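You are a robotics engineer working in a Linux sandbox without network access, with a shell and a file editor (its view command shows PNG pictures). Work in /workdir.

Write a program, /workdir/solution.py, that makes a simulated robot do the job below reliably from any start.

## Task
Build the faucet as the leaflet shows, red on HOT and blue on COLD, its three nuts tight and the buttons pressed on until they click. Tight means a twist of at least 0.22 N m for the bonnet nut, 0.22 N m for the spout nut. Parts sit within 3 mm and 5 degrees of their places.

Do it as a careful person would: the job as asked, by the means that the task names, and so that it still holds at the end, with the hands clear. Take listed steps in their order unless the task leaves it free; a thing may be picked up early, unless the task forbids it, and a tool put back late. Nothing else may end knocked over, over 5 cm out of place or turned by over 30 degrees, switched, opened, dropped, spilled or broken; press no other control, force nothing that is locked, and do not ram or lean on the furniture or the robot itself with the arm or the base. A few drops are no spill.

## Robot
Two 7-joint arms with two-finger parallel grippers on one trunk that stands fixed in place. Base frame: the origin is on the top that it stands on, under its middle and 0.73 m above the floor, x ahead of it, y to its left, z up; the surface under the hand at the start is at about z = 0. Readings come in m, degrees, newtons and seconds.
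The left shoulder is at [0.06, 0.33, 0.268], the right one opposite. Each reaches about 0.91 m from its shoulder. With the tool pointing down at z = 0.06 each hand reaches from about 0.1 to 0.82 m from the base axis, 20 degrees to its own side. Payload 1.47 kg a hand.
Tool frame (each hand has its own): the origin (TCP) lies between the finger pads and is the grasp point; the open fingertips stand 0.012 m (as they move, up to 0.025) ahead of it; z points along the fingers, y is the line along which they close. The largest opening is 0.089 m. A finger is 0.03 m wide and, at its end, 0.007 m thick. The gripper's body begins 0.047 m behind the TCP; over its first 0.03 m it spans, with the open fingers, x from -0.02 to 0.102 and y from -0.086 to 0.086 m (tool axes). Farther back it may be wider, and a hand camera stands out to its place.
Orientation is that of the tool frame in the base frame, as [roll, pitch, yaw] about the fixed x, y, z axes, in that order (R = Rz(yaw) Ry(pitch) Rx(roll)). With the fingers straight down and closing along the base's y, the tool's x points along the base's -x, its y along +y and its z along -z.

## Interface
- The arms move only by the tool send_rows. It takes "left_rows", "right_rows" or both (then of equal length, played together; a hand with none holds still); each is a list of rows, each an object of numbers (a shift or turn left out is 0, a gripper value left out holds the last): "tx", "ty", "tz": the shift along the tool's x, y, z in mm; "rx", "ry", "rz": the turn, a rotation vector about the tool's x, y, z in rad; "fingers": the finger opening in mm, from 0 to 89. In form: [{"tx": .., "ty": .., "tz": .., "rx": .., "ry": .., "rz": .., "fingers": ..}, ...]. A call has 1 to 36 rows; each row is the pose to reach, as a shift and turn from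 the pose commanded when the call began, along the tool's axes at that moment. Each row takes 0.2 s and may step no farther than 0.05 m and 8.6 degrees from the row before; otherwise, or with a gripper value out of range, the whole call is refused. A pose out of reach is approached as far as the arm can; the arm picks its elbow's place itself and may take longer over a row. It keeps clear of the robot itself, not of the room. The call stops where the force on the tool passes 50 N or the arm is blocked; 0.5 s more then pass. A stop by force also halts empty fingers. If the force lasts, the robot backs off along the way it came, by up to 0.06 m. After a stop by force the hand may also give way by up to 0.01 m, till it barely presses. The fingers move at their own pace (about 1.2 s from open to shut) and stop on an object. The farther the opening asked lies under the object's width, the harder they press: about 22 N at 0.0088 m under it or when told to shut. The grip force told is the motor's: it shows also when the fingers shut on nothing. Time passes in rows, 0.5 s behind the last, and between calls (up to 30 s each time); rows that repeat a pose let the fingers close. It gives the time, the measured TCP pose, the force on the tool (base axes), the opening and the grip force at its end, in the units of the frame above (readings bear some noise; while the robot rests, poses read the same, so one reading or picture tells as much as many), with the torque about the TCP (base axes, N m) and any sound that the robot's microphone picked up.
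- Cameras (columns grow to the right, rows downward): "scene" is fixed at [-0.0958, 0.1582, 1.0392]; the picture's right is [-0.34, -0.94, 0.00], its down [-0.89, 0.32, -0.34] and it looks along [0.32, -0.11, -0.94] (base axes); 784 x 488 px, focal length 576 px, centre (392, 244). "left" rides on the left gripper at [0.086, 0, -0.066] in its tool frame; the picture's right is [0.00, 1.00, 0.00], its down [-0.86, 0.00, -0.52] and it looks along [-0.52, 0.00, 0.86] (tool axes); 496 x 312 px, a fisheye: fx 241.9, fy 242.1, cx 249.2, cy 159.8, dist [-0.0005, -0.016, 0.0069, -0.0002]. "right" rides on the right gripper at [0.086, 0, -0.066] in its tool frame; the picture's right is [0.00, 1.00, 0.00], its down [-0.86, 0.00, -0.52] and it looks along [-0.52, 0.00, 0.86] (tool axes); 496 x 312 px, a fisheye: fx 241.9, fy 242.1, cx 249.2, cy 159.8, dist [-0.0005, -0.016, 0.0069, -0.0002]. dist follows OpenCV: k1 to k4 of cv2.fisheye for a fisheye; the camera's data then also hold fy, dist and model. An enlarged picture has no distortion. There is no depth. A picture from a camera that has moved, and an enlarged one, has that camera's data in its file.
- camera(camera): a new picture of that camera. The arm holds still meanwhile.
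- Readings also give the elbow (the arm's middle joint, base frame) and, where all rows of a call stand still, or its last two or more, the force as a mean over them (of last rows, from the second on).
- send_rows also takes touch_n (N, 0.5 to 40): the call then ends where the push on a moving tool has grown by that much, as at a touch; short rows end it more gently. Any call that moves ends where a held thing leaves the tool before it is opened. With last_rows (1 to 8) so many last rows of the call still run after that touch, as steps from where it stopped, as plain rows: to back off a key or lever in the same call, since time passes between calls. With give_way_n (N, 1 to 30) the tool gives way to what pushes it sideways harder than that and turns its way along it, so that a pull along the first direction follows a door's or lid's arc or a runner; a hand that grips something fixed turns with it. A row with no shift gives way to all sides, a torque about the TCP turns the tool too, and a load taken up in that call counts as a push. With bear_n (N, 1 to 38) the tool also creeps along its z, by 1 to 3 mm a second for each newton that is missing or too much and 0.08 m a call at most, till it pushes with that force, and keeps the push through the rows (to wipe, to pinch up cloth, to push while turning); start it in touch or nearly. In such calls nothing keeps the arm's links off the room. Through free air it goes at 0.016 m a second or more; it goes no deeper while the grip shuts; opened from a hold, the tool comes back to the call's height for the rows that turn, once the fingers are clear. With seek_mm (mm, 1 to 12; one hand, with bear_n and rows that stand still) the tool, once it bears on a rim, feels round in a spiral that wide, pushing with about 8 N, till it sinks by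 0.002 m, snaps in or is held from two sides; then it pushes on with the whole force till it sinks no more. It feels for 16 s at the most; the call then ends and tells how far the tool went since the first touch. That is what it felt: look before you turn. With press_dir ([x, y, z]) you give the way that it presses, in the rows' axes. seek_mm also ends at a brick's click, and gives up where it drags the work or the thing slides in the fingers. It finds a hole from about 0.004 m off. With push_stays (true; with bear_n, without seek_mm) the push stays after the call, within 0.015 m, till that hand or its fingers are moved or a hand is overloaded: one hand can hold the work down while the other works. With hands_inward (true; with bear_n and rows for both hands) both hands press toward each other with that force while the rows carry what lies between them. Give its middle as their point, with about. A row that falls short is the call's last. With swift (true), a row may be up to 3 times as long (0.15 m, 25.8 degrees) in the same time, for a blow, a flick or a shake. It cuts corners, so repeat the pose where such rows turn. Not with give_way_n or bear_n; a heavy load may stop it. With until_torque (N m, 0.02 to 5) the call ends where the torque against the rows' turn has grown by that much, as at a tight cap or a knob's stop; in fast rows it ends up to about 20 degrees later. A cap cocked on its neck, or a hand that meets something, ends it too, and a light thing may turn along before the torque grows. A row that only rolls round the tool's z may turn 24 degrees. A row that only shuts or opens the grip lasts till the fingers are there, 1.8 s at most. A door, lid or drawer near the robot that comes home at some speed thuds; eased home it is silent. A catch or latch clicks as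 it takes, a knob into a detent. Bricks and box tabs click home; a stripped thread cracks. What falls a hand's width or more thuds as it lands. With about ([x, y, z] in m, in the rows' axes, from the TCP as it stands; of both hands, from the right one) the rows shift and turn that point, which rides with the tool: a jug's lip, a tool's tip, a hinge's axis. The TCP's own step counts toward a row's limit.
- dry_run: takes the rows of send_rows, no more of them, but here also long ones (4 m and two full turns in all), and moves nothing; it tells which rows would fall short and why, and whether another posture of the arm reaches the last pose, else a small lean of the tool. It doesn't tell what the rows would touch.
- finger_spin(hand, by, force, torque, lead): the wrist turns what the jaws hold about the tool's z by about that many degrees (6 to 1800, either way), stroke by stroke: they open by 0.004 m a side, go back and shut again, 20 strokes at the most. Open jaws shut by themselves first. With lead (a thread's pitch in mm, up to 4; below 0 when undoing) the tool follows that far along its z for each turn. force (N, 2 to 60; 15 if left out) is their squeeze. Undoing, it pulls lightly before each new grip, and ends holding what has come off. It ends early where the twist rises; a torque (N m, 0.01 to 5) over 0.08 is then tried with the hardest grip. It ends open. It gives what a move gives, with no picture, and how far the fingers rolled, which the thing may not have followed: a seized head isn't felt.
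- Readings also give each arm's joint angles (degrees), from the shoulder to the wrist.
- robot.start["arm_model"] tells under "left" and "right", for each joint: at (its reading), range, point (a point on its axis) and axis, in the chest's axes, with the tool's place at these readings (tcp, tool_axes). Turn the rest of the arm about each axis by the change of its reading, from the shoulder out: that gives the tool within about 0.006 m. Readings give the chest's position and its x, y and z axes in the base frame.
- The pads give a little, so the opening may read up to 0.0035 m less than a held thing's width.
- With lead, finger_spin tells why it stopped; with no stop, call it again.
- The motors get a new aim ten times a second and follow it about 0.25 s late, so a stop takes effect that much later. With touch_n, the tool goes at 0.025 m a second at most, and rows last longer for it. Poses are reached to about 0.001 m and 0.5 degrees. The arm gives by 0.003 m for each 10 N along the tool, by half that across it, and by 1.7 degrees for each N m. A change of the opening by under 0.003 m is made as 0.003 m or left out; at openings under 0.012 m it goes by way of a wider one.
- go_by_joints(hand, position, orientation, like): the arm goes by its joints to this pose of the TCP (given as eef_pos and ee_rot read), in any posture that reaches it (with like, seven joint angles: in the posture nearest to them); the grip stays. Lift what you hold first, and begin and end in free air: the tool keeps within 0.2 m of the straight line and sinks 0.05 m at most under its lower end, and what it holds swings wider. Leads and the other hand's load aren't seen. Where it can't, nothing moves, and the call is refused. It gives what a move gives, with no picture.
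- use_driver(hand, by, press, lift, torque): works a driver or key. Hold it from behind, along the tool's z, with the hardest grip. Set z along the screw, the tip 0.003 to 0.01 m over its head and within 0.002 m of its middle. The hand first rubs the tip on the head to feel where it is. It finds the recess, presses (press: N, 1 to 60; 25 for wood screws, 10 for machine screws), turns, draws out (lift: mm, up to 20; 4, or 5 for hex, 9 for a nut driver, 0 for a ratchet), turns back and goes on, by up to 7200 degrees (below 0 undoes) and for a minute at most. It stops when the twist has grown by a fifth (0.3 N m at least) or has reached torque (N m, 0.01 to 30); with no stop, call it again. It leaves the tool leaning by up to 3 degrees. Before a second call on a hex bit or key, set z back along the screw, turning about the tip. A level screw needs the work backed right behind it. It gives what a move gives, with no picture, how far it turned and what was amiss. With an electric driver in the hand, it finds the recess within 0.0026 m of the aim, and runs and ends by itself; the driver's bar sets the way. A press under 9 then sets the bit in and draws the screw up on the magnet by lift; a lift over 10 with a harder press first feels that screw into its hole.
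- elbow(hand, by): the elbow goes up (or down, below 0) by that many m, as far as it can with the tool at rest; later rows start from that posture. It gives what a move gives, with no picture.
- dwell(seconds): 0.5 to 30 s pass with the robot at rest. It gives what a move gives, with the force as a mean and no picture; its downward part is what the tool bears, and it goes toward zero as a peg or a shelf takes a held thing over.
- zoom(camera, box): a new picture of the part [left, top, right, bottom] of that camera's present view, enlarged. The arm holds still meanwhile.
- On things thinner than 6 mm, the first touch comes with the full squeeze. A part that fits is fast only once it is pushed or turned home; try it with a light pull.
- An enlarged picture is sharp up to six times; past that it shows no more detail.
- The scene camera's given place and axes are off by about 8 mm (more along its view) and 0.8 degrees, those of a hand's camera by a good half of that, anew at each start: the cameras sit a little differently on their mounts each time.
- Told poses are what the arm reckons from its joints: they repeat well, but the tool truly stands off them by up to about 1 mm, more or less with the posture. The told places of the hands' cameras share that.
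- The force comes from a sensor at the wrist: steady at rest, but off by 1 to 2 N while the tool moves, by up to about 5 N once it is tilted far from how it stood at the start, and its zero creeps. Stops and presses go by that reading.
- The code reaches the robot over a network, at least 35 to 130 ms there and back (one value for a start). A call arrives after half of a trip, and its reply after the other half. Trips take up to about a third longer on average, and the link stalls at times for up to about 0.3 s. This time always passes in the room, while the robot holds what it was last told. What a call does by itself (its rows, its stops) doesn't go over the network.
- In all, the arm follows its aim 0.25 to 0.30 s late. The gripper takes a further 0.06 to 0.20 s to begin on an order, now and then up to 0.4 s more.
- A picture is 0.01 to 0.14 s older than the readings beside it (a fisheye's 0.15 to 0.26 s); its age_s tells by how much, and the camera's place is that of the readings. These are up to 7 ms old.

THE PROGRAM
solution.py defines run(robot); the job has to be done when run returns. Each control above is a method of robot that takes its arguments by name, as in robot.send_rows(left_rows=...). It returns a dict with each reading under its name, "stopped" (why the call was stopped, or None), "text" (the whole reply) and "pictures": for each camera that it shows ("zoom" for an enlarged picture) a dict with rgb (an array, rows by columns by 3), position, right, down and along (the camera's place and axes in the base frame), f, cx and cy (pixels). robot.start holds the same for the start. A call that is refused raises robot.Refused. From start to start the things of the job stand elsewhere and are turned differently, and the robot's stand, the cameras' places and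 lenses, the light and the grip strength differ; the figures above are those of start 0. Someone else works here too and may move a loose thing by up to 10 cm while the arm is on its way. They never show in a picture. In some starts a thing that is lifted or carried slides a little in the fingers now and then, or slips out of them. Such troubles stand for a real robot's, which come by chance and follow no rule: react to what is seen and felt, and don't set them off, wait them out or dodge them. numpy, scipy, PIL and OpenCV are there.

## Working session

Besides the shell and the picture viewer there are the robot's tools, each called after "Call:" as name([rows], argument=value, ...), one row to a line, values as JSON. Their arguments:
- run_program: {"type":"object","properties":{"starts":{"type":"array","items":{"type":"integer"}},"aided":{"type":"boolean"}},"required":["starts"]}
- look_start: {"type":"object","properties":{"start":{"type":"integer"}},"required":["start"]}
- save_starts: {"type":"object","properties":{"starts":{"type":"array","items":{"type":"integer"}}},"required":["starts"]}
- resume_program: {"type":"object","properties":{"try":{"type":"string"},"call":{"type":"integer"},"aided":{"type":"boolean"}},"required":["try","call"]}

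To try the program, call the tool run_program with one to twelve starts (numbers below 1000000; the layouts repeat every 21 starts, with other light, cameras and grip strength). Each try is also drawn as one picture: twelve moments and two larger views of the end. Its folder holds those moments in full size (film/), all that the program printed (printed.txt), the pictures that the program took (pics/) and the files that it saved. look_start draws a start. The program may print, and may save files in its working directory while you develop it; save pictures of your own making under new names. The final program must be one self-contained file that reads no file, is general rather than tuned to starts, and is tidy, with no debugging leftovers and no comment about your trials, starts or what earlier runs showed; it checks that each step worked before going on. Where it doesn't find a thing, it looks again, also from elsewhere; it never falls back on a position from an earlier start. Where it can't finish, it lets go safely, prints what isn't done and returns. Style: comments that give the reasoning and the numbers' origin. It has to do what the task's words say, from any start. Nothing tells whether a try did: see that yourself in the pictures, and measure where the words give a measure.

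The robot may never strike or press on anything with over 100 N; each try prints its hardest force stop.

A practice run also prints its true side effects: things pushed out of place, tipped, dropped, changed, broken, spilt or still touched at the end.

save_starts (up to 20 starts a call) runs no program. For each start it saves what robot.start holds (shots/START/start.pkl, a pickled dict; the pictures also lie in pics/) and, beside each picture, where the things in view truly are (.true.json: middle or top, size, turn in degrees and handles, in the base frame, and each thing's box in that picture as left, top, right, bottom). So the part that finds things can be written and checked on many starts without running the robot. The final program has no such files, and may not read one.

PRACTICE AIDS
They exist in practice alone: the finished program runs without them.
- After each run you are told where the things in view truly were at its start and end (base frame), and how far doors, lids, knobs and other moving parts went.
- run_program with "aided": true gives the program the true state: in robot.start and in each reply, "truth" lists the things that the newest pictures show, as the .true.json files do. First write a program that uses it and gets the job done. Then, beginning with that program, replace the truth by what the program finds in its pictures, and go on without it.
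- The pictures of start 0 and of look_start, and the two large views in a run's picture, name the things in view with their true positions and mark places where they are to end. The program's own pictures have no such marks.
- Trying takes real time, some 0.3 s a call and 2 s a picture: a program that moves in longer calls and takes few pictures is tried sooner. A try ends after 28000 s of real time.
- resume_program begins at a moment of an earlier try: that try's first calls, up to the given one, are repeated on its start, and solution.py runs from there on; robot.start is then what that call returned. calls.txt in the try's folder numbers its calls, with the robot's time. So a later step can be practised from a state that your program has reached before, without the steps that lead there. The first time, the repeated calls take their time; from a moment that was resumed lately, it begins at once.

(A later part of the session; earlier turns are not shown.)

```bash
cd /workdir && cat src/40_arm.py src/45_bench.py
```

```text
# ---------------------------------------------------------------- one arm

# The trunk between the arms: a foot with a bracket at 120 mm, and a mast that leans back from it.
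TRUNK = [prism((0, 0), 60, 50), prism((0, 0), 130, 8, 0, 110, 50), prism((-10, 0), 900, 28)]
SHOULDERS = {"left": np.array([60.0, 330.0, 268.0]), "right": np.array([60.0, -330.0, 268.0])}
# Each arm stands on a flange and a column that is as thick as the narrow side of its shoulder.
COLUMNS = TRUNK + [prism(shoulder, top, radius) for shoulder in SHOULDERS.values()
                   for top, radius in ((12, 64), (900, 54))]

Hold = namedtuple("Hold", "part foot frame width")  # a held part's pose in tool axes


class Arm:
    def __init__(self, robot, name):
        self.robot, self.name = robot, name
        self.side = 1 if name == "left" else -1
        self.shoulder = SHOULDERS[name]
        self.other_shoulder = self.shoulder * [1, -1, 1]
        lens = robot.start["pictures"][name]
        self.lens = lens["f"], np.array([lens["cx"], lens["cy"]]), np.array(lens["rgb"].shape[1::-1])
        self.mount = np.zeros(6)
        self.bias = np.zeros(3)
        self.posts = {}  # the tops of the posts as this arm reckons them, by their side of the stand
        self.hold = None
        self.parked = False
        self.read(robot.start)
        self.aim = self.tcp, self.axes
        self.pose = Pose.of(self.tcp, self.axes)
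        self.home = self.pose, self.joints

    def read(self, reply):
        self.reply = reply
        self.tcp = 1000 * np.array(reply[self.name + "_eef_pos"]) + self.bias
        self.axes = Rotation.from_euler("xyz", reply[self.name + "_ee_rot"], degrees=True).as_matrix()
        self.gap = 1000 * reply[self.name + "_finger_gap"]
        self.force = np.array(reply[self.name + "_contact_force"])
        self.joints = np.array(reply[self.name + "_joint angles"])

    def wrist_turn(self, pose):
        """About the last joint's angle: zero with the camera facing away from the shoulder."""
        return wrap(pose.yaw - bearing(pose.tcp - 247 * pose.axes[:, 2] - self.shoulder))

    def strain(self, pose):
        """Below zero where the arm is at ease in the pose, and above zero out of its reach.

        From the arm's model: the wrist joint lies 247 mm behind the TCP and 76 mm aside, and the
        elbow folds it to between 140 and 648 mm from the shoulder."""
        along = pose.axes[:, 2]
        flange = pose.tcp - 247 * along - self.shoulder
        out = heading(bearing(flange))
        span = np.linalg.norm(flange - 76 * unit(out - along * (out @ along)))
        return max(145 - span, span - 635, 190 - flat(flange), abs(self.wrist_turn(pose)) - 162,
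                   230 - flat(flange + self.shoulder - self.other_shoulder))

    # ---- moves

    def rows(self, poses):
        tcp, axes = self.aim
        rows = []
        for pose in poses:
            step = np.r_[(pose.tcp - tcp) @ axes, Rotation.from_matrix(axes.T @ pose.axes).as_rotvec()]
            rows.append(dict(zip(("tx", "ty", "tz", "rx", "ry", "rz"), map(float, step))))
        return rows

    def send(self, poses, fingers=None, **options):
        """Plays poses as rows; gives the reason if the robot stopped short."""
        for first in range(0, len(poses), 36):
            chunk = poses[first:first + 36]
            rows = self.rows(chunk)
            if fingers is not None:
                rows = [dict(row, fingers=float(np.clip(fingers, 0, 89))) for row in rows]
            self.read(self.robot.send_rows(**{self.name + "_rows": rows}, **options))
            self.parked = False
            goal, stopped = chunk[-1], self.reply["stopped"]
            if stopped or options.keys() - {"touch_n"} or np.linalg.norm(goal.tcp - self.tcp) > 4:
                self.resume()
            else:
                # Rows count from the commanded pose, which the readings scatter around by 0.3 mm; a
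                # quarter of each difference keeps the record of it from drifting.
                error = Rotation.from_matrix(goal.axes.T @ self.axes).as_rotvec()
                self.aim, self.pose = (goal.tcp + (self.tcp - goal.tcp) / 4, goal.axes @ turn(error / 4)), goal
            log_reply(self)
            if self.hold and (self.gap < self.hold.width / 3 or "left the tool" in (stopped or "")):
                raise Dropped("it slipped out of the fingers")
            if stopped:
                return stopped
        return None

    def move(self, poses, **options):
        """As send, for moves that nothing should stop."""
        stopped = self.send(poses, **options)
        if stopped or np.linalg.norm(poses[-1].tcp - self.tcp) > 4:
            raise Trouble(stopped or "the arm fell short of its goal")

    def resume(self):
        """After a move whose end the robot chose, goes on from where the tool is."""
        self.aim = self.tcp, self.axes
        self.pose = Pose.of(self.tcp, self.axes)

    def command(self, control, **arguments):
        """One of the robot's own manoeuvres."""
        self.read(getattr(self.robot, control)(hand=self.name, **arguments))
        self.resume()
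        self.parked = False
        log_reply(self)
        return self.reply["stopped"]

    def between(self, start, end, step=40.0, around=False):
        """Poses from start to end; around swings about the shoulder instead of going straight."""
        a, b = start.tcp - self.shoulder, end.tcp - self.shoulder
        swing = wrap(bearing(b) - bearing(a))
        spin = wrap(end.yaw - start.yaw)
        if around:  # turn the way that keeps the last joint inside its range
            spin += 360 * round((swing + self.wrist_turn(end) - self.wrist_turn(start) - spin) / 360)
        length = np.linalg.norm(b - a)
        if around:
            length = np.hypot(length, np.radians(swing) * max(flat(a), flat(b)) / 2)
        angles = np.array([spin, end.lean - start.lean, end.roll - start.roll])
        count = int(np.ceil(max(length / step, (abs(spin) + np.hypot(*angles[1:])) / 8, 1)))
        poses = []
        for t in np.arange(1, count + 1) / count:
            tcp = a + t * (b - a)
            if around:
                radius = flat(a) + t * (flat(b) - flat(a))
                tcp = radius * heading(bearing(a) + t * swing) + tcp[2] * UP
            poses.append(Pose(self.shoulder + tcp, *(start[1:] + t * angles)))
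        return poses

    def line(self, end, step=25.0, **options):
        """Goes straight to a pose, and comes to rest there."""
        self.move(self.between(self.pose, end, step) + [end], **options)

    def feel(self, end, force, step=4.0):
        """Goes straight towards a pose; tells whether something pushed back with that force first."""
        return bool(self.send(self.between(self.pose, end, step), touch_n=force))

    def fingers(self, opening):
        self.send([self.pose] * 2, fingers=opening)

    def held_pose(self):
        return self.tcp + self.axes @ self.hold.foot, self.axes @ self.hold.frame

    def body(self, pose):
        """Points of the hand, and of what it holds."""
        points = hand_points(self.gap)
        if self.hold:
            points = np.vstack([points, self.hold.foot + self.hold.part.hull_points() @ self.hold.frame.T])
        return pose.tcp + points @ pose.axes.T

    def gate(self, pose):
        """The nearest pose from which the hand may turn freely, with a clear way to it."""
        for distance in range(0, 241, 30):
            options = []
            for angle in range(-120, 121, 20):
                gate = pose.moved(distance * heading(angle))
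                room = plan_distances(gate.tcp, COLUMNS).min()
                if room > 135 and self.strain(Pose(gate.tcp, bearing(gate.tcp - self.shoulder), 0)) < 0:
                    leg = self.between(pose, gate, 20)
                    if max(map(self.strain, leg)) <= max(self.strain(pose), 0):
                        options.append((min(clearance(self.body(p), COLUMNS) for p in leg), angle))
            if options and max(options)[0] >= min(clearance(self.body(pose), COLUMNS), 12) - 1:
                return pose.moved(distance * heading(max(options)[1]))
        return pose

    def route(self, goal, obstacles, margin=20.0, floor=0.0):
        """Up, across just high enough to clear everything by the margin, and down to the goal."""
        start = self.pose
        height = max(min(start.tcp[2], goal.tcp[2]), floor)
        for _ in range(3):
            first, last = start.at_height(max(height, start.tcp[2])), goal.at_height(max(height, goal.tcp[2]))
            if np.linalg.norm(last.tcp - first.tcp) < 30 and abs(wrap(last.yaw - first.yaw)) < 10:
                stops = [first, first, last, last]
            else:
                stops = [first, self.gate(first), self.gate(last), last]
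            legs = list(zip(stops, stops[1:], (False, True, False)))
            level = [p.at_height(0) for a, b, around in legs for p in self.between(a, b, 20, around)]
            needed = max(rise_needed(self.body(p), obstacles, margin) for p in level)
            if needed <= height:
                break
            height = needed + 1
        legs = [(start, first, False)] + legs + [(last, goal, False)]
        return [p for a, b, around in legs if a[1:] != b[1:] or np.linalg.norm(a.tcp - b.tcp) > 0.5
                for p in self.between(a, b, 30 if self.hold else 40, around)] + [goal]

    def can_follow(self, poses):
        keep = np.unique(np.linspace(0, len(poses) - 1, min(len(poses), 36)).round().astype(int))
        reply = self.robot.dry_run(**{self.name + "_rows": self.rows([poses[k] for k in keep])})
        return "every row is in reach" in reply["text"]

    # ---- pictures

    def camera(self):
        return mounted((CAMERA_AXES @ self.axes.T, self.tcp + self.axes @ CAMERA_PLACE), self.mount)

    def zoom(self, point, radius):
        """An enlarged picture of the ball of that radius around a point."""
        focal, centre, size = self.lens
        axes, eye = self.camera()
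        q = axes @ (point - eye)
        # The fisheye is equidistant to within a pixel or two.
        middle = centre + focal * np.arctan2(flat(q), q[2]) * q[:2] / max(flat(q), 1e-6)
        half = max(focal * np.arctan(radius / np.linalg.norm(q)), 36)  # smaller boxes gain nothing
        middle = np.clip(middle, 20, size - 20)
        return self.picture(np.r_[np.maximum(middle - half, 0), np.minimum(middle + half, size)])

    def picture(self, box):
        reply = self.robot.zoom(camera=self.name, box=[int(v) for v in box])
        view = View(reply["pictures"]["zoom"], self.mount)
        # The told TCP and the told camera differ by a millimetre or so that changes with the
        # posture. The jaws keep their place in the picture, so the camera is the reference.
        change = view.told[1] - self.axes @ CAMERA_PLACE - self.tcp
        self.bias, self.tcp = self.bias + change, self.tcp + change
        self.aim, self.pose = (self.aim[0] + change, self.aim[1]), self.pose.moved(change)
        return view


# ---------------------------------------------------------------- what stands where

TABLE = prism((0, 0), 0, 2000)
WORK_AREA = (30, 650), (-560, 560)  # the table within reach, in x and y
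DECK_TOP = 63.0
HOLDER_FLOOR, REST_FLOOR = 5.0, 14.5  # the feet of the parts in the holder, and of the spout on its rest


class Bench:
    """The stand, the leaflet and the parts, as last seen."""

    def __init__(self):
        self.parts = parts_in_order()
        self.middle = None  # under the centre post
        self.frame = LEVEL  # of the stand: x to its back, y to its left
        self.hot_side = 1
        self.leaflet, self.holders = [], []
        self.mistaken = []  # (kind's name, place) of matches that a closer look did not bear out

    def named(self, kind_name):
        return [part for part in self.parts if part.kind_name == kind_name]

    def on_stand(self, x, y, z=0.0):
        return self.middle + self.frame @ [x, y, z]

    def side(self, post):
        """1 for the left post, 0 for the centre one and -1 for the right one."""
        return {"hot": self.hot_side, "centre": 0, "cold": -self.hot_side}[post]

    def post(self, side):
        return self.on_stand(0, side * POST_SPACING, POST_TOP[side])

    def stand(self):
        """Its deck, the body's bar and posts, and the brackets that screw it down."""
        yaw = bearing(self.frame[:, 0])
        return [prism(self.middle, DECK_TOP, 0, yaw, 88, 288), prism(self.middle, 69, 0, yaw, 30, 236),
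                *[prism(self.post(side), top, 15) for side, top in POST_TOP.items()],
                *[prism(self.on_stand(0, y), 22, 0, yaw, 126, 18) for y in (-134, 134)]]

    def things(self, without=None):
        """Everything on the table."""
        if self.middle is None:  # not seen yet: nothing in the work area is taller than the built faucet
            return [prism((0, 0), 170, 2000), prism((760, 0), LEAFLET_TOP, 0, 0, 400, 2000)]
        prisms = self.stand() + self.leaflet + self.holders
        for part in self.parts:
            if part.foot is not None and part is not without:
                prisms += part.prisms()
        return prisms

    def find_body(self, views):
        """Each post that seems to show suggests a place for all three; the views then vote."""
        spots, guesses = grid((180, 500), (-320, 320), 36), []
        for side, offsets in ((0, [0]), (1, [-POST_SPACING, POST_SPACING])):
            for fit, _ in distinct(scan(views, POST[side], [(LEVEL, POST_TOP[side] * UP)], spots, 19), 8, 6):
                guesses += [Fit(0, at_height(fit.foot + offset * frame[:, 1], POST_TOP[0]), frame)
                            for offset in offsets for frame in map(yawed, range(-18, 19, 6))]
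        # The cameras are not calibrated yet and disagree by up to 12 mm.
        best = max(guesses, key=lambda fit: support(views, BODY, fit, 12), default=None)
        if best is None or support(views, BODY, best, 12) < 0.5:
            return False
        self.middle, self.frame = at_height(best.foot, 0), best.frame
        return True

    def find_leaflet(self, views):
        half, guesses = LEAFLET_WIDTH / 2, []
        stances = [(yawed(yaw), 0 * UP) for yaw in range(-14, 15, 2)]
        for y in (-half, half):
            spots = grid((self.middle[0] + 90, 660), (y - 200, y + 200), 80)
            corner = leaflet_model((0, -0.6 * y), [0], 70)
            for rough, view in distinct(scan(views, corner, stances, spots, 42, 1.5), 10, 5):
                guesses += [fit._replace(foot=fit.foot - y * fit.frame[:, 1])
                            for fit, _ in scan([view], corner, stances, np.array([rough.foot]), 25, 1.5)]
        whole = leaflet_model((-half, half), (-half, half), 170)
        best = max(guesses, key=lambda fit: support(views, whole, fit, 12), default=None)
        log("found", "leaflet", best.foot, [support(views, whole, best, 12)])
        if best is None or support(views, whole, best, 12) < 0.6:
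            best = Fit(0, self.on_stand(100, 0), self.frame)  # unseen, it may stand right behind the stand
        self.leaflet = [prism(best.foot + best.frame @ (z * LEAFLET_RISE + [110, 0, 0]), z + 30, 5,
                              bearing(best.frame[:, 0]), 220, LEAFLET_WIDTH) for z in np.arange(0, LEAFLET_TOP, 30)]

    def read_labels(self, views):
        """The stand's front carries a coloured square 11 mm wide before each of its two words."""
        def share(colour, y):
            patch = self.on_stand(-35.5, y, DECK_TOP) + grid((-4, 4), (-4, 4), 2)
            return max(view.share(colour, patch) for view in views)

        self.hot_side = 1 if share("red", 120.5) + share("blue", -82) >= share("blue", 120.5) + share("red", -82) else -1

    def sightings(self, part, views, spots, stances):
        """Where the views may show the part, the likeliest place first."""
        model, period = part.kind.model, part.kind.period
        if period:  # look for its round middle first, and only there for its turn
            hub = Model((model.pieces[0][0], (0, 0, 0), UP))
            matches = []
            for frame, offset in stances:
                turned = [(yawed(yaw) @ frame, offset) for yaw in np.arange(0, period, 3 if period > 90 else 6)]
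                for fit, view in distinct(scan(views, hub, [(frame, offset)], spots, 19), 8, 16):
                    matches += scan([view], model, turned, np.array([fit.foot - offset]), 3)
        else:
            matches = scan(views, model, stances, spots, 19)
        others = self.leaflet + COLUMNS + [p for other in self.parts if other is not part and other.foot is not None
                                           for p in other.prisms() if not other.done]
        found = []
        for fit, view in matches:
            # A match on, in or behind a known thing is a trick of that thing's edges.
            middle = fit.foot + part.height / 2 * fit.frame[:, 2]
            sight = middle + np.linspace(0.02, 0.5, 40)[:, None] * (view.eye - middle)
            if (fit.score > 0.35 and plan_distances(middle, others).min() > 0
                    and clearance(sight, others + self.stand()) > -2
                    and all(flat(middle - place) > 8 for name, place in self.mistaken if name == part.kind_name)):
                paint = view.share(part.colour, model.surface(fit.foot, fit.frame, view.eye))
                found.append((fit._replace(score=fit.score * min(1.0, paint / 0.3)), view))
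        sightings = []
        for fit, view in distinct(found, max(14, 1.6 * part.radius), 6):
            exact = fit_outline(view, model, fit.foot, fit.frame, 1.5, turns=[UP] * bool(period))
            # What matches in one view only is mostly something else, at another height.
            agreed = support(views, model, exact, 12)
            sightings.append(exact._replace(score=(fit.score + min(agreed, fit.score)) / 2))
        return sorted(sightings, key=lambda fit: -fit.score)

    def likely_spots(self, kind_name):
        """The diverter is too plain to be told from glints at a distance, but it stands midway
        between the cartridges in their holder."""
        hot, cold = (part.foot for part in self.named("cartridge"))
        if kind_name == "diverter" and hot is not None and cold is not None and abs(flat(hot - cold) - 100) < 12:
            self.holders = [prism((hot + cold) / 2, 22, 0, bearing(hot - cold), 152, 52)]
            return np.array([at_height((hot + cold) / 2, 0)])
        return grid(*WORK_AREA, 36)

    def find_parts(self, views):
        """The most distinctive parts come first, so that the plain ones are not mistaken for them."""
        for kind_name in ("ring", "bonnet nut", "button", "seal", "cartridge", "diverter", "spout", "plate",
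                          "shroud", "handle", "spout nut"):
            floor = {"cartridge": HOLDER_FLOOR, "diverter": HOLDER_FLOOR, "spout": REST_FLOOR}.get(kind_name, 0)
            parts = self.named(kind_name)
            for colour in {part.colour for part in parts}:
                alike = [part for part in parts if part.colour == colour]
                found = self.sightings(alike[0], views, self.likely_spots(kind_name), [(LEVEL, floor * UP)])
                log("found", kind_name, colour, [round(fit.score, 2) for fit in found])
                for part, fit in zip(alike, found):
                    if fit.score > 0.4:
                        part.foot, part.frame = fit.foot, fit.frame
        (spout,) = self.named("spout")
        if spout.foot is not None:  # its rest: a board, a peg in the hub and a block under the nozzle
            self.holders += [prism(spout.foot + spout.frame @ [x, 0, 0], top, 0, spout.yaw, length, width)
                             for x, top, length, width in ((85, 15, 226, 56), (0, 30, 28, 28), (175, 60, 30, 30))]
```

```bash
cd /workdir && cat src/50_job.py src/90_run.py src/dev.py src/dev_run.py
```

```text
# ---------------------------------------------------------------- the job

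# Where a hand's camera takes overviews from (y on its own side), 390 mm up: each covers about
# 330 x 660 mm of the table, in two enlarged halves.
STATIONS = [(200, 130), (335, 230), (470, 330), (470, 110)]
HALVES = [(75, 0, 265, 190), (233, 0, 423, 190)]
NUT_TORQUE = 0.32  # N m: the 0.22 asked for, with a margin for the wrist sensor's drift
THREAD_PITCH = 1.5

Grasp = namedtuple("Grasp", "arm angle lean width")  # angle as in Kind.grips


class Job:
    def __init__(self, robot):
        self.robot = robot
        self.arms = Arm(robot, "left"), Arm(robot, "right")
        self.bench = Bench()

    # ---- getting about

    def travel(self, arm, goal, margin=20.0, floor=0.0, **options):
        def route():
            return arm.route(goal, [TABLE] + self.bench.things(), margin, floor)

        if not arm.can_follow(route()):
            self.unwind(arm)
            if not arm.can_follow(route()):
                raise Trouble("the arm finds no way there")
        arm.move(route(), **options)

    def unwind(self, arm):
        """The elbow's place depends on the way the arm came; this restores its first posture."""
        log("unwind", arm.name, arm.joints)
        pose, joints = arm.home
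        arm.send(arm.between(arm.pose, arm.pose.at_height(max(arm.tcp[2], 330))))
        try:
            arm.command("go_by_joints", position=(at_height(pose.tcp, 380) / 1000).tolist(), like=joints.tolist(),
                        orientation=Rotation.from_matrix(pose.axes).as_euler("xyz", degrees=True).tolist())
        except self.robot.Refused as refusal:
            raise Trouble(str(refusal)) from refusal

    def park(self, arm):
        """Swings an arm outward, which turns the narrow side of its shoulder to the work."""
        if not arm.parked:
            out = 60.0 * arm.side
            self.travel(arm, Pose(at_height(arm.shoulder + 410 * heading(out), 380), out - 90 * arm.side), 40, 380)
            arm.parked = True

    def make_room(self, arm):
        for other in self.arms:
            if other is not arm:
                self.park(other)

    def go(self, arm, goal, **options):
        self.make_room(arm)
        self.travel(arm, goal, **options)

    # ---- looking

    def overview(self, arm, station):
        pose = Pose(np.zeros(3), 0, 17)  # the lean brings the camera's view down past the fingers
        self.go(arm, pose.moved([station[0], station[1] * arm.side, 390] - pose.axes @ CAMERA_PLACE), fingers=89)
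        views = [arm.picture(box) for box in HALVES]
        keep_all("survey", arm.name, views)
        return views

    def survey(self):
        sights = [(arm, view) for arm in self.arms for station in STATIONS for view in self.overview(arm, station)]
        if not self.bench.find_body([view for _, view in sights]):
            sights += [(arm, view) for arm in self.arms[::-1] for x in (270, 400) for view in self.overview(arm, (x, 30))]
        views = [view for _, view in sights]
        if self.bench.middle is None and not self.bench.find_body(views):
            raise Trouble("the faucet's body is not to be seen")
        self.bench.find_leaflet(views)
        for arm in self.arms[::-1]:
            self.calibrate(arm)
        for arm, view in sights:
            view.remount(arm.mount)
        self.bench.read_labels(views)
        self.bench.find_parts(views)

    def working_yaw(self, arm):
        """At the stand the camera faces along it, away from the arm: clear of spout and leaflet."""
        return bearing(self.bench.frame[:, 0]) - 90 * arm.side

    def calibrate(self, arm):
        """Finds the camera's mounting error and the posts, from views of the posts all round."""
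        sides, sights = list(POST_TOP), []
        arm.posts = {side: self.bench.post(side) for side in sides}
        first = np.concatenate([arm.mount] + [arm.posts[side][:2] for side in sides])

        def errors(x):
            # Each in units of a sight's error, 0.2 mm: the mount is told to 5 mm and 0.008 rad.
            out = [x[:3] / 25, x[3:6] / 0.04, (x[6:] - first[6:]) / 200]
            for side, told, seen in sights:
                axes, eye = mounted(told, x[:6])
                miss = axes @ (at_height(x[6 + 2 * sides.index(side):], POST_TOP[side]) - eye) - seen
                out.append(miss - 0.6 * unit(seen) * (miss @ unit(seen)))  # depth is the weaker measure
            return np.concatenate(out)

        for over, swing, z, targets in ((0, 80, 275, sides), (0, 80, 175, [0]), (0, -70, 175, [0]), (0, 0, 175, [0]),
                                        (arm.side, 0, 175, [arm.side]), (-arm.side, 0, 175, [-arm.side])):
            self.go(arm, Pose(at_height(arm.posts[over], z), self.working_yaw(arm) + swing * arm.side))
            doubt = 10 if sights else 18
            for side in targets:
                view = arm.zoom(arm.posts[side], 17 + doubt)
                fit = fit_outline(view, POST[side], arm.posts[side], reach=doubt, slack=np.diag([20, 20, 6]))
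                if fit.score > 0.45:
                    sights.append((side, view.told, view.axes @ (fit.foot - view.eye)))
            result = least_squares(errors, first, x_scale=[1, 1, 1, 0.005, 0.005, 0.005] + [1] * 6)
            arm.mount = result.x[:6]
            arm.posts = {side: at_height(result.x[6 + 2 * k:], POST_TOP[side]) for k, side in enumerate(sides)}
        across = arm.posts[1] - arm.posts[-1]
        log("mount", arm.name, arm.mount * [1, 1, 1, 1000, 1000, 1000], arm.posts, len(sights), np.std(result.fun[12:]))
        if len(sights) < 6 or abs(flat(across) - 2 * POST_SPACING) > 3:
            raise Trouble("the pictures of the posts do not agree")
        self.bench.middle, self.bench.frame = at_height(arm.posts[0], 0), yawed(bearing(across) - 90)

    def find(self, part, near):
        """Looks for a part that is not where it was, from the nearest station outward."""
        stations = sorted(((arm, station) for arm in self.arms for station in STATIONS),
                          key=lambda s: flat(near - [s[1][0], s[1][1] * s[0].side, 0]))
        floors = {0.0, HOLDER_FLOOR * (part.kind_name in ("cartridge", "diverter")), REST_FLOOR * (part.kind_name == "spout")}
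        views = []
        for arm, station in stations:
            views += self.overview(arm, station)
            found = self.bench.sightings(part, views[-2:], grid(*WORK_AREA, 36), [(LEVEL, max(floors) * UP)])
            log("find", part.name, station, [(round(fit.score, 2), fit.foot) for fit in found[:3]])
            if found and found[0].score > 0.5:
                part.foot, part.frame = found[0].foot, found[0].frame
                return
        raise Trouble("it is nowhere to be seen")

    def look_closely(self, arm, part):
        """Measures a loose part afresh; tells how far it stands from where it was thought to."""
        model, period = part.kind.model, part.kind.period
        view = arm.zoom(part.foot + part.height / 2 * part.axis, max(part.radius, part.height / 3) + 14 + period / 12)
        stances = [(yawed(angle) @ part.frame, 0 * UP) for angle in (np.arange(-12, 13, 3) if period else [0])]
        fit = Fit(0.0, part.foot, part.frame)
        for rough, _ in scan([view], model, stances, np.array([part.foot]), 12, 0.5):
            fit = fit_outline(view, model, rough.foot, rough.frame, 2, turns=[UP] * bool(period))
        paint = view.share(part.colour, model.surface(fit.foot, fit.frame, view.eye))
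        keep("look", part.kind_name, view, part.foot, part.frame)
        log("look", part.name, fit.score, "paint", paint, fit.foot, "off", fit.foot - part.foot, "yaw", bearing(fit.frame[:, 0]), part.yaw)
        if fit.score < 0.33 or paint < 0.12:
            self.bench.mistaken.append((part.kind_name, part.foot))
            part.last_place, part.foot = part.foot, None
            raise Trouble("it is not where it was seen")
        shift, part.foot, part.frame = flat(fit.foot - part.foot), fit.foot, fit.frame
        return shift

    def look_in_hand(self, arm):
        """The held part's pose as the camera sees it. The jaws leave it free to slide along their
        faces, and to swivel about their line."""
        part, (foot, frame) = arm.hold.part, arm.held_pose()
        view = arm.zoom(foot + part.height / 2 * frame[:, 2], max(part.radius, part.height / 2) + 10)

        def hidden(points):
            local = (points - arm.tcp) @ arm.axes
            at_edge = local + ((15 - local[:, :1]) / (86 - local[:, :1])).clip(0) * (CAMERA_PLACE - local)
            return (abs(local[:, 1]) > arm.gap / 2 + 1.5) & (at_edge[:, 2] < fingertip(arm.gap) + 1)

        fit = fit_outline(view, part.kind.model, foot, frame, 6, np.diag([3, 0.5, 3]) @ arm.axes.T, [arm.axes[:, 1]], hidden)
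        seen = Fit(fit.score, (fit.foot - arm.tcp) @ arm.axes, arm.axes.T @ fit.frame)
        keep("hand", part.kind_name, view, arm.tcp, arm.axes, arm.gap, arm.hold[1:], truth_of(part))
        log("in hand", part.name, fit.score, "shift", seen.foot - arm.hold.foot, "tilt", angle_between(seen.frame[:, 2], arm.hold.frame[:, 2]), "gap", arm.gap, true_hold(arm))
        return seen

    # ---- picking up

    def grasp_pose(self, part, grasp):
        """The tool on the part, with the fingertips' lower corner clear of the table."""
        pose = Pose(part.foot + part.frame[:, 0] * SPOUT_GRIP * (part.kind_name == "spout"), part.yaw + grasp.angle, grasp.lean)
        tips = max(part.kind.tips, 1.5 + 15 * abs(np.sin(np.radians(grasp.lean))))
        return pose.moved(tips * UP - fingertip(grasp.width) * pose.axes[:, 2])

    def hover(self, pose):
        """Over a grasp, high enough for the camera to see the part's surroundings."""
        return pose.at_height(max(pose.tcp[2] + 65, 105))

    def grasps(self, part):
        """The ways to take a part that leave room for the hand, the easiest first."""
        things, top, options = self.bench.things(without=part), part.foot + part.height * part.axis, []
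        for arm, (angle, width), lean in product(self.arms, part.kind.grips, (0, 8, -8, 16, -16, 24, -24)):
            grasp = Grasp(arm, angle, lean, width)
            pose = self.grasp_pose(part, grasp)
            hover = self.hover(pose)
            strain = max(arm.strain(pose), arm.strain(hover))
            if strain > 0:
                continue
            points = pose.tcp + hand_points(width + 12) @ pose.axes.T
            room = min(clearance(points, things), clearance(points, COLUMNS) - 4)
            eye = hover.tcp + hover.axes @ CAMERA_PLACE
            sight = clearance(top + np.linspace(0.1, 1, 12)[:, None] * (eye - top), things + COLUMNS)
            if room > 1.5:
                # In degrees of lean, roughly: room for the fingers and for the camera's view count most.
                cost = (abs(lean) + 2 * max(0, 12 - room) + 1.5 * np.clip(part.radius - sight, 0, 20)
                        + 0.2 * max(0, strain + 30) + 0.02 * abs(arm.wrist_turn(pose))
                        + 0.015 * flat(pose.tcp - arm.shoulder) + 3 * arm.parked)
                options.append((cost, grasp))
        chosen = []
        for _, grasp in sorted(options, key=lambda option: option[0]):
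            if not any(grasp.arm is other.arm and abs(wrap(grasp.angle - other.angle)) < 40
                       and abs(grasp.lean - other.lean) < 12 for other in chosen):
                chosen.append(grasp)
        return chosen

    def plan_grasp(self, part):
        grasps = self.grasps(part)[:8]
        for attempt in range(2):
            for grasp in grasps:
                arm, pose = grasp.arm, self.grasp_pose(part, grasp)
                self.make_room(arm)
                if arm.can_follow(arm.route(self.hover(pose), [TABLE] + self.bench.things()) + [pose]):
                    log("plan", part.name, arm.name, pose, grasps.index(grasp))
                    return grasp
            if grasps and not attempt:
                self.make_room(grasps[0].arm)
                self.unwind(grasps[0].arm)
        raise Trouble("no hand can get at it")

    def draw_out(self, part):
        """Hooks a corner of the shut fingers into the plate's middle hole, and slides the plate away
        from the stand until there is room for a finger behind it."""
        start, others = part.foot, self.bench.things(without=part) + COLUMNS
        away = bearing(-self.bench.frame[:, 0] * np.sign((self.bench.middle - start) @ self.bench.frame[:, 0]))
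        moves = []
        for distance, swing in product(range(20, 91, 10), range(-45, 46, 15)):
            part.foot = start + distance * heading(away + swing)
            room = clearance(part.foot + (part.hull_points() * [1, 1, 0]) @ part.frame.T, others)
            if room > 6 and any(grasp.lean == 0 for grasp in self.grasps(part)):
                moves.append((distance + 0.3 * abs(swing) - 2 * min(room, 20), away + swing, distance))
        part.foot = start
        if not moves:
            raise Trouble("there is no room to slide it clear of the stand")
        _, direction, distance = min(moves)

        def hook(yaw, lean):
            """The low corner goes 5 mm into the hole, 6 mm off its middle, where it fits with play."""
            pose = Pose(part.foot + 9 * UP - 6 * np.sign(lean) * heading(yaw), yaw, lean)
            return pose.moved(-pose.axes @ [-15 * np.sign(lean), 0, fingertip(0)])

        def cost(arm, yaw, lean):
            pose = hook(yaw, lean)
            room = clearance(pose.tcp + hand_points(0) @ pose.axes.T, others)
            strain = max(arm.strain(p) for p in (pose, self.hover(pose), pose.moved(distance * heading(direction))))
            return 10 * max(0, 10 - room) + max(0, strain + 30) + 0.2 * abs(wrap(yaw - direction, 180)) + abs(lean) / 2

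        arm, yaw, lean = min(((arm, direction + swing + 180 * (lean > 0), lean) for arm in self.arms
                              for swing in (0, 20, -20, 40, -40) for lean in (25, 33, -25)), key=lambda way: cost(*way))
        log("draw out", arm.name, yaw, lean, direction, distance, cost(arm, yaw, lean))
        self.go(arm, self.hover(hook(yaw, lean)), fingers=40)
        self.look_closely(arm, part)
        pose = hook(yaw, lean)
        arm.line(self.hover(pose), fingers=0)
        arm.feel(pose, 6)
        log("hooked", arm.tcp - pose.tcp, arm.force)
        arm.feel(arm.pose.moved((distance + 4) * heading(direction)), 12)
        log("drawn", arm.tcp - pose.tcp, arm.force)
        part.foot = part.foot + at_height(arm.tcp - pose.tcp, 0) - 4 * heading(direction)
        arm.line(arm.pose.moved(-3 * heading(direction)))
        arm.line(self.hover(arm.pose), fingers=40)

    def pick(self, part):
        if part.kind_name == "plate" and (clearance(part.foot + part.hull_points() @ part.frame.T, self.bench.stand()) < 3
                                          or not any(abs(grasp.lean) < 10 for grasp in self.grasps(part))):
            self.draw_out(part)
        for _ in range(3):
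            grasp = self.plan_grasp(part)
            arm = grasp.arm
            self.go(arm, self.hover(self.grasp_pose(part, grasp)), fingers=grasp.width + 12)
            if self.look_closely(arm, part) < 5:
                break
        pose = self.grasp_pose(part, grasp)
        arm.line(pose.at_height(max(pose.tcp[2] + 30, part.prisms()[0][2] + 35)))
        if arm.feel(pose, 8) and arm.tcp[2] > pose.tcp[2] + 2:
            raise Trouble("the fingers met something on the way down")
        arm.fingers(0)
        log("gripped", part.name, arm.gap, arm.reply[arm.name + "_finger_force"], arm.force, arm.tcp - pose.tcp)
        if not grasp.width - 5.5 < arm.gap < grasp.width + 4:
            arm.fingers(grasp.width + 12)
            raise Trouble("the fingers did not close on it")
        # The jaws centre the part between them, and square it to their faces.
        arm.hold = Hold(part, (part.foot - arm.tcp) @ arm.axes * [1, 0, 1], pose.axes.T @ part.frame, grasp.width)
        part.last_place, part.foot = part.foot, None
        self.look_in_hand(arm)
        arm.line(pose.moved(30 * UP), 6)
        return arm

    # ---- fitting

    def holding_at(self, arm, foot, yaw):
        """The pose that stands the held part upright there."""
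        axes = yawed(yaw) @ arm.hold.frame.T
        return Pose.of(foot - axes @ arm.hold.foot, axes)

    def fitting_yaw(self, arm, place):
        """The part's turn on its post: square to the stand, and the easiest for the arm."""
        part = arm.hold.part
        square = bearing(self.bench.frame[:, 0]) + {"plate": 90, "spout": 180}.get(part.kind_name, 0)
        things = self.bench.things()

        def cost(yaw):
            pose = self.holding_at(arm, at_height(place, part.kind.stop), yaw)
            points = hand_points(arm.hold.width + 8)
            room = clearance(pose.tcp + points[points[:, 2] < -15] @ pose.axes.T, things + COLUMNS)
            return abs(wrap(pose.yaw - self.working_yaw(arm))) + 50 * max(0, arm.strain(pose) + 5) + 20 * max(0, 10 - room)

        return min(square + np.arange(0, 360, part.kind.period or 5), key=cost)

    def lower(self, arm):
        """Brings the held part over its post and down as far as the hand can take it."""
        part = arm.hold.part
        kind, place = part.kind, arm.posts[self.bench.side(part.post)]
        yaw = self.fitting_yaw(arm, place)
        self.go(arm, self.holding_at(arm, at_height(place, kind.entry + 15), yaw))
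        self.look_in_hand(arm)
        arm.line(self.holding_at(arm, at_height(place, kind.entry + 4), yaw), 6)
        goal = self.holding_at(arm, at_height(place, kind.stop - 1), yaw)
        for attempt in range(3):
            # The spout hangs far out from the grip, where a harder push would swivel it.
            arm.feel(arm.pose.at_height(goal.tcp[2]), 3 if part.kind_name == "spout" else 6, 1.5)
            log("lowered", part.name, arm.held_pose()[0] - at_height(place, 0), "force", arm.force)
            if arm.held_pose()[0][2] < kind.stop + 2 or attempt == 2:
                break
            arm.send([arm.pose] * 2, bear_n=8, seek_mm=4)
            log("sought", part.name, arm.held_pose()[0] - at_height(place, 0), "force", arm.force)
        if arm.held_pose()[0][2] > kind.entry - 4 and part.kind_name != "button":
            raise Trouble("it does not go onto its post")

    def let_go(self, arm):
        part, width = arm.hold.part, arm.hold.width
        part.foot, part.frame = arm.held_pose()
        arm.hold = None
        arm.fingers(width + 8)

    def tighten(self, arm, part):
        for _ in range(5):  # a call makes two to three of the four and a half turns
            stopped = arm.command("finger_spin", by=1440, force=15, torque=NUT_TORQUE, lead=THREAD_PITCH)
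            log("spin", arm.pose, arm.gap, arm.reply[arm.name + "_ft_torque"])
            if stopped:
                return
        raise Trouble("it turns on without getting tight")

    def press(self, arm, part):
        place = arm.posts[self.bench.side(part.post)]
        top = part.foot[2] + part.height + fingertip(0)
        arm.line(arm.pose.moved(25 * UP))
        pose = Pose(at_height(place, top + 8), arm.pose.yaw)
        arm.line(pose, fingers=0)
        arm.fingers(0)
        arm.feel(pose.moved(-20 * UP), 3, 1)
        log("touch", arm.tcp[2] - fingertip(0) - 12, arm.gap, arm.force)
        arm.send([arm.pose] * 12, bear_n=35)
        log("pressed", arm.tcp[2] - fingertip(0) - 12, arm.force)

    def confirm(self, arm, part):
        """Looks whether the part sits at its seat."""
        kind, place = part.kind, arm.posts[self.bench.side(part.post)]
        arm.line(arm.pose.at_height(max(arm.tcp[2] + 40, 185)), fingers=max(arm.gap, 45))
        view = arm.zoom(at_height(place, kind.seat + 0.7 * part.height), 32 + kind.period / 12)
        frame = yawed(part.yaw)
        fit = max((fit_outline(view, kind.model, at_height(place, z), frame, 2, np.diag([0.5, 0.5, 4]), [UP] * bool(kind.period))
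                   for z in np.arange(kind.seat, kind.stop + 12, 4)), key=lambda fit: fit.score)
        keep("after", part.kind_name, view, place, frame, arm.tcp, arm.axes, arm.gap, truth_of(part))
        log("after", part.name, fit.score, fit.foot - at_height(place, kind.seat), "yaw", bearing(fit.frame[:, 0]), "paint", view.share(part.colour, kind.model.surface(fit.foot, fit.frame, view.eye)), truth_of(part))
        part.foot, part.frame, part.done = at_height(place, kind.seat), frame, True

    def fit(self, part):
        if part.foot is None:
            self.find(part, part.last_place if part.last_place is not None else self.bench.middle)
        arm = self.pick(part)
        self.lower(arm)
        if part.kind_name.endswith("nut"):
            part.foot, part.frame = arm.held_pose()
            arm.hold = None
            self.tighten(arm, part)
            arm.fingers(part.kind.grips[0][1] + 12)
        else:
            self.let_go(arm)
        if part.kind_name == "button":
            self.press(arm, part)
        self.confirm(arm, part)

    def recover(self, part, trouble):
        """Frees the hand after a step went wrong, so that the part can be taken afresh."""
        for arm in self.arms:
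            if arm.hold:
                part.last_place = arm.held_pose()[0]
                if isinstance(trouble, Dropped):
                    log("DROPPED", part.name, part.last_place, arm.pose)
                    arm.hold = None
                    self.robot.dwell(seconds=2)
                    keep_scene(self, arm, part)
                else:
                    raise trouble

    def build(self):
        self.survey()
        for part in self.bench.parts:
            for attempt in range(5):
                try:
                    self.fit(part)
                    break
                except Trouble as trouble:
                    print(part.name + ":", trouble)
                    self.recover(part, trouble)
            if not part.done:
                raise Trouble("the " + part.name + " could not be fitted")


def run(robot):
    job = Job(robot)
    try:
        job.build()
    except Trouble as trouble:
        print("Giving up:", trouble)
    for arm in job.arms:
        job.park(arm)
    missing = [part.name for part in job.bench.parts if not part.done]
    print("Not done: " + ", ".join(missing) if missing else "The faucet is built.")


import pickle, os, time
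np.set_printoptions(precision=1, suppress=True, linewidth=250)
DEV = dict(calls=0, truth={}, clock=0.0)
def fmt(a):
    if isinstance(a, (float, np.floating)): return "%.2f" % a
    if isinstance(a, (tuple, list)): return "(" + " ".join(fmt(x) for x in a) + ")"
    if isinstance(a, dict): return " ".join(str(k) + "=" + fmt(x) for k, x in a.items())
    return str(a)
def log(*a): print("[%d %.0fs]" % (DEV["calls"], DEV["clock"]), *[fmt(x) for x in a], flush=True)
def sounds(r):
    known = ("clock", "left", "right", "chest")
    return [l[:330] for l in r["text"].split("\n") if not l.startswith(known) and "grown by" not in l and l.strip()]
def log_reply(arm):
    s = sounds(arm.reply)
    extra = {k: v for k, v in arm.reply.items() if not k.startswith(("left", "right", "chest")) and k not in ("clock", "stopped", "text", "pictures", "truth")}
    if s or extra: log("   reply", s, extra)
TRUE_NAME = {"plate": "cover plate", "diverter": "spray diverter", "ring": "bearing ring", "spout": "swivel spout", "seal": "valve seal", "shroud": "valve shroud", "handle": "cross handle"}
def truths(part):
    n = TRUE_NAME.get(part.kind_name, part.name if part.kind_name in ("cartridge", "button") else part.kind_name)
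    return [t for t in DEV.get("latest", []) if t["name"] == n]
def truth_of(part): return [(np.array(t["centre"]) * 1000, t["foot_top_z"][0] * 1000, t["yaw"], t["tilt"]) for t in truths(part)]
def true_hold(arm):
    T = truth_of(arm.hold.part)
    if not T: return ""
    foot, frame = arm.held_pose(); c = foot + frame @ ([83, 0, 41.5] if arm.hold.part.kind_name == "spout" else [0, 0, arm.hold.part.height / 2])
    t = min(T, key=lambda t: np.linalg.norm(t[0] - c))
    return "TRUE shift %s tilt %s" % ((t[0] - c) @ arm.axes, t[3])
class Counting:
    def __init__(self, robot): self.r = robot; self.start = robot.start; self.Refused = robot.Refused
    def __getattr__(self, name):
        def call(**kw):
            DEV["calls"] += 1; out = getattr(self.r, name)(**kw)
            if out.get("truth"): DEV["latest"] = out["truth"]
            DEV["clock"] = out.get("clock", DEV["clock"])
            return out
        return call
def keep(tag, kind, view, *rest):
    d = dict(view.__dict__); d.pop("fields"); d["rgb"] = cv2.imencode(".png", view.rgb[..., ::-1])[1]
    with open("kept.pkl", "ab") as f: pickle.dump((DEV["calls"], tag, kind, d, rest), f)
def keep_scene(job, arm, part):
    job.robot.camera(camera="scene"); log("FELL", part.name, truth_of(part))
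def save_state(job):
    st = dict(bench={k: v for k, v in job.bench.__dict__.items() if k != "parts"}, parts=[{k: v for k, v in p.__dict__.items() if k != "kind"} for p in job.bench.parts],
              arms=[dict(mount=a.mount, parked=a.parked, posts=a.posts, lens=a.lens, home=(tuple(a.home[0]), a.home[1])) for a in job.arms], calls=DEV["calls"])
    pickle.dump(st, open("state_%d.pkl" % DEV["calls"], "wb"))
def resumed(robot, path):
    robot = Counting(robot); st = pickle.load(open(path, "rb"))
    robot.start = dict(robot.dwell(seconds=0.5), pictures=pickle.load(open("/workdir/shots/0/start.pkl", "rb"))["pictures"])
    job = Job(robot); job.bench.__dict__.update(st["bench"]); DEV["calls"] += st["calls"]
    for p, d in zip(job.bench.parts, st["parts"]): p.__dict__.update(d)
    for a, d in zip(job.arms, st["arms"]): a.__dict__.update(d); a.home = Pose(*a.home[0]), a.home[1]
    return job
def keep_all(tag, kind, views):
    for v in views: keep(tag, kind, v)


_run, _fit = run, Job.fit
def fit(self, part):
    save_state(self); log("=====", part.name); return _fit(self, part)
Job.fit = fit
def run(robot): _run(Counting(robot))
```

```bash
cd /workdir && cat tools/off.py tools/t8.py tools/t10.py tools/t11.py tools/last.sh tools/strip_log.py tools/mont.py; ls runs | tail -20; ls v | head -30
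```

```text
"""offline harness: exec the sources, load kept views"""
import glob,pickle,sys,time
src="".join(open(f).read() for f in sorted(glob.glob('/workdir/src/[0-8]*.py')) if f[13] in (sys.argv[0] and globals().get('ONLY','012345678')))+open('/workdir/src/dev.py').read()
exec(compile(src,'solution','exec'))
def kept(run,tag=None,kind=None):
    out=[]
    for path in sorted(glob.glob('/workdir/runs/%s*/kept.pkl'%run)):
        f=open(path,'rb')
        while True:
            try: c,t,k,d,rest=pickle.load(f)
            except EOFError: break
            if (tag and t!=tag) or (kind and k!=kind): continue
            v=View.__new__(View); v.__dict__.update(d); v.fields={}; v.rgb=np.ascontiguousarray(cv2.imdecode(d['rgb'],1)[...,::-1])
            n=path.split('/')[-2]
            out.append((n[:3]+'s'+n[9:]+':%d'%c,k,v,rest))
    return out
def draw(v,sets,gamma=1.0,label=''):
    im=np.ascontiguousarray((255*(v.rgb[...,::-1]/255.)**gamma).astype(np.uint8))
    for pts,col in sets:
        for p in v.project(pts):
            if abs(p).max()<5000: cv2.circle(im,tuple(np.int32(np.round(p*8))),9,col,-1,cv2.LINE_AA,3)
    cv2.putText(im,label,(4,18),0,0.6,(0,255,0),2)
    return im
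def ol(v,model,fit,col=(0,255,0)): return model.outline(fit.foot,fit.frame,v.eye)[0],col
def sheet(ims,cols,size,path='/workdir/v/a.png'):
    t=[]
    for im in ims:
        s=size/max(im.shape[:2]); r=cv2.resize(im,None,fx=s,fy=s,interpolation=cv2.INTER_AREA if s<1 else cv2.INTER_CUBIC)
        o=np.zeros((size,size,3),np.uint8); o[:r.shape[0],:r.shape[1]]=r[:size,:size]; t.append(o)
    while len(t)%cols: t.append(0*t[0])
    cv2.imwrite(path,np.vstack([np.hstack(t[k:k+cols]) for k in range(0,len(t),cols)]))
SURVEYS=['023_start%d'%k for k in (0,1,2,4)]+['024_start%d'%k for k in (3,5,7,9,11,13,15,17)]
def survey_of(run):
    K=[x for x in kept(run,'survey') if x[0].split(':')[0]==run[:3]+'s'+run[9:]]
    return K,pickle.load(open('/workdir/runs/%s/truth.pkl'%run,'rb'))
def crop(v,p,r,sets=(),label='',n=300):
    w=View.__new__(View); w.__dict__.update(v.__dict__); c=v.project(p); h=r*v.px_per_mm(p); s=n/2/h
    w.rgb=cv2.warpAffine(v.rgb,np.array([[s,0,n/2-s*c[0]],[0,s,n/2-s*c[1]]]),(n,n),flags=cv2.INTER_CUBIC); w.f=v.f*s; w.centre=(v.centre-c)*s+n/2
    return draw(w,sets,label=label)
def bench_of(run):
    d=pickle.load(open('/workdir/runs/%s/bench.pkl'%run,'rb')); b=Bench(); P=d.pop('parts'); b.__dict__.update(d)
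    for p,(f,fr) in zip(b.parts,P): p.foot,p.frame=f,fr
    return b
ONLY='01234'
exec(open('/workdir/tools/off.py').read())
def truename(p): return TRUE_NAME.get(p.kind_name, p.name if p.kind_name in ("cartridge","button") else p.kind_name)
for run in SURVEYS[int(sys.argv[1])::2]:
    K,T=survey_of(run); V=[k[2] for k in K]; t=time.time()
    lines=[]
    def log(*a): lines.append(a[1][:5]+':'+','.join('%d'%(100*x) for x in a[3][:3]))
    b=Bench(); ok=b.find_body(V); b.find_leaflet(V); b.read_labels(V); b.find_parts(V)
    bad=[]
    for p in b.parts:
        if p.foot is None: bad.append(p.name+' MISSING'); continue
        c=p.foot+p.frame@[83*(p.kind_name=='spout'),0,0]
        L=[(flat(np.array(x['centre'])*1000-c),x['yaw']) for x in T if x['name']==truename(p)]
        if L:
            d,y=min(L); dy=wrap(p.yaw-y+(90 if p.kind_name=='spout' else 0),p.kind.period) if p.kind.period else 0
            if d>13 or abs(dy)>4: bad.append('%s off %.0f yaw %.0f'%(p.name,d,dy))
    for x in T:
        if not any(p.foot is not None and truename(p)==x['name'] and flat(np.array(x['centre'])*1000-p.foot-p.frame@[83*(p.kind_name=='spout'),0,0])<16 for p in b.parts): bad.append('UNFOUND '+x['name'])
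    print(run,ok,b.hot_side,'yaw',round(bearing(b.frame[:,0])),'%.0fs'%(time.time()-t),' '.join(lines),'| nut',b.named('spout nut')[0].foot,bad,flush=True)
    pickle.dump(dict(b.__dict__,parts=[(p.foot,p.frame) for p in b.parts]),open('/workdir/runs/%s/bench.pkl'%run,'wb'))
exec(open('/workdir/tools/off.py').read())
class Fake:
    start=pickle.load(open('/workdir/shots/0/start.pkl','rb'))
for run in SURVEYS:
    job=Job(Fake); job.bench=b=bench_of(run); K,T=survey_of(run); out=[]; t=time.time()
    for p in b.parts:
        g=job.grasps(p)
        if p.kind_name=='plate': out.append('plate clear %.0f'%clearance(p.foot+p.hull_points()@p.frame.T,b.stand()))
        if not g: out.append(p.name+' NONE')
        elif g[0].lean: out.append('%s %s %d (%d)'%(p.name,g[0].arm.name[0],g[0].lean,len(g)))
        p.foot=None
    print(run,'%.0fs'%(time.time()-t),out)
exec(open('/workdir/tools/off.py').read())
class Fake:
    start=pickle.load(open('/workdir/shots/0/start.pkl','rb'))
def why(job,part):
    b=job.bench; things=np.array(b.things(without=part)+COLUMNS); out=[]
    for arm,(angle,width),lean in product(job.arms,part.kind.grips,(0,8,-8,16,-16,24,-24,-32)):
        pose=job.grasp_pose(part,Grasp(arm,angle,lean,width)); s=max(arm.strain(pose),arm.strain(job.hover(pose)))
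        H=hand_points(width+12); P=pose.tcp+H@pose.axes.T
        D=np.maximum(plan_distances(P,things),P[:,2:]-things[:,2]); i,j=np.unravel_index(D.argmin(),D.shape)
        out.append((min(D.min(),-s),arm.name,angle,lean,'strain',s,'room',D.min(),H[i],things[j][:4]))
    for o in sorted(out,key=lambda o:-o[0])[:4]: print('   ',fmt(o))
for run,name in (('023_start1','diverter'),('023_start4','diverter'),('024_start9','diverter'),('023_start0','diverter'),('023_start1','cold handle'),('023_start0','ring')):
    job=Job(Fake); job.bench=b=bench_of(run)
    for p in b.parts:
        if p.name==name: print(run,name,p.foot); why(job,p); break
        p.foot=None
#!/bin/bash
# last.sh [grep pattern] : printed output of the newest run
d=$(ls -d /workdir/runs/* | tail -1); echo $d; grep -E "${1:-.}" $d/printed.txt | cut -c1-${2:-230}
import sys,re
out=[l for l in sys.stdin.read().split('\n') if not re.match(r'\s*(log|log_reply|keep|keep_scene|keep_all)\(',l)]
sys.stdout.write('\n'.join(out))
import sys,cv2,numpy as np,os
# usage: mont.py out cols size [rot] files...
out,cols,size=sys.argv[1],int(sys.argv[2]),int(sys.argv[3]); fs=sys.argv[4:]
rot=False
if fs[0]=='rot': rot=True; fs=fs[1:]
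ims=[]
for f in fs:
    a=cv2.imread(f)
    if rot: a=a[::-1,::-1]
    s=size/max(a.shape[:2]); a=cv2.resize(a,None,fx=s,fy=s,interpolation=cv2.INTER_CUBIC if s>1 else cv2.INTER_AREA)
    cv2.putText(a,os.path.basename(f)[:-4],(3,14),0,0.45,(0,255,0),1)
    ims.append(a)
H=max(a.shape[0] for a in ims); W=max(a.shape[1] for a in ims)
rows=(len(ims)+cols-1)//cols
M=np.zeros((rows*H,cols*W,3),np.uint8)
for i,a in enumerate(ims): M[i//cols*H:i//cols*H+a.shape[0],i%cols*W:i%cols*W+a.shape[1]]=a
cv2.imwrite(out,M)
015_start0
016_start0
017_start0
018_start0
019_start0
020_start0
021_start0
022_start0
023_start0
023_start1
023_start2
023_start4
024_start11
024_start13
024_start15
024_start17
024_start3
024_start5
024_start7
024_start9
Q.pkl
a.png
b.png
c.png
sc0.png
sc1.png
sc2.png
sc3.png
sc4.png
x0.npy
x1.npy
x2.npy
```

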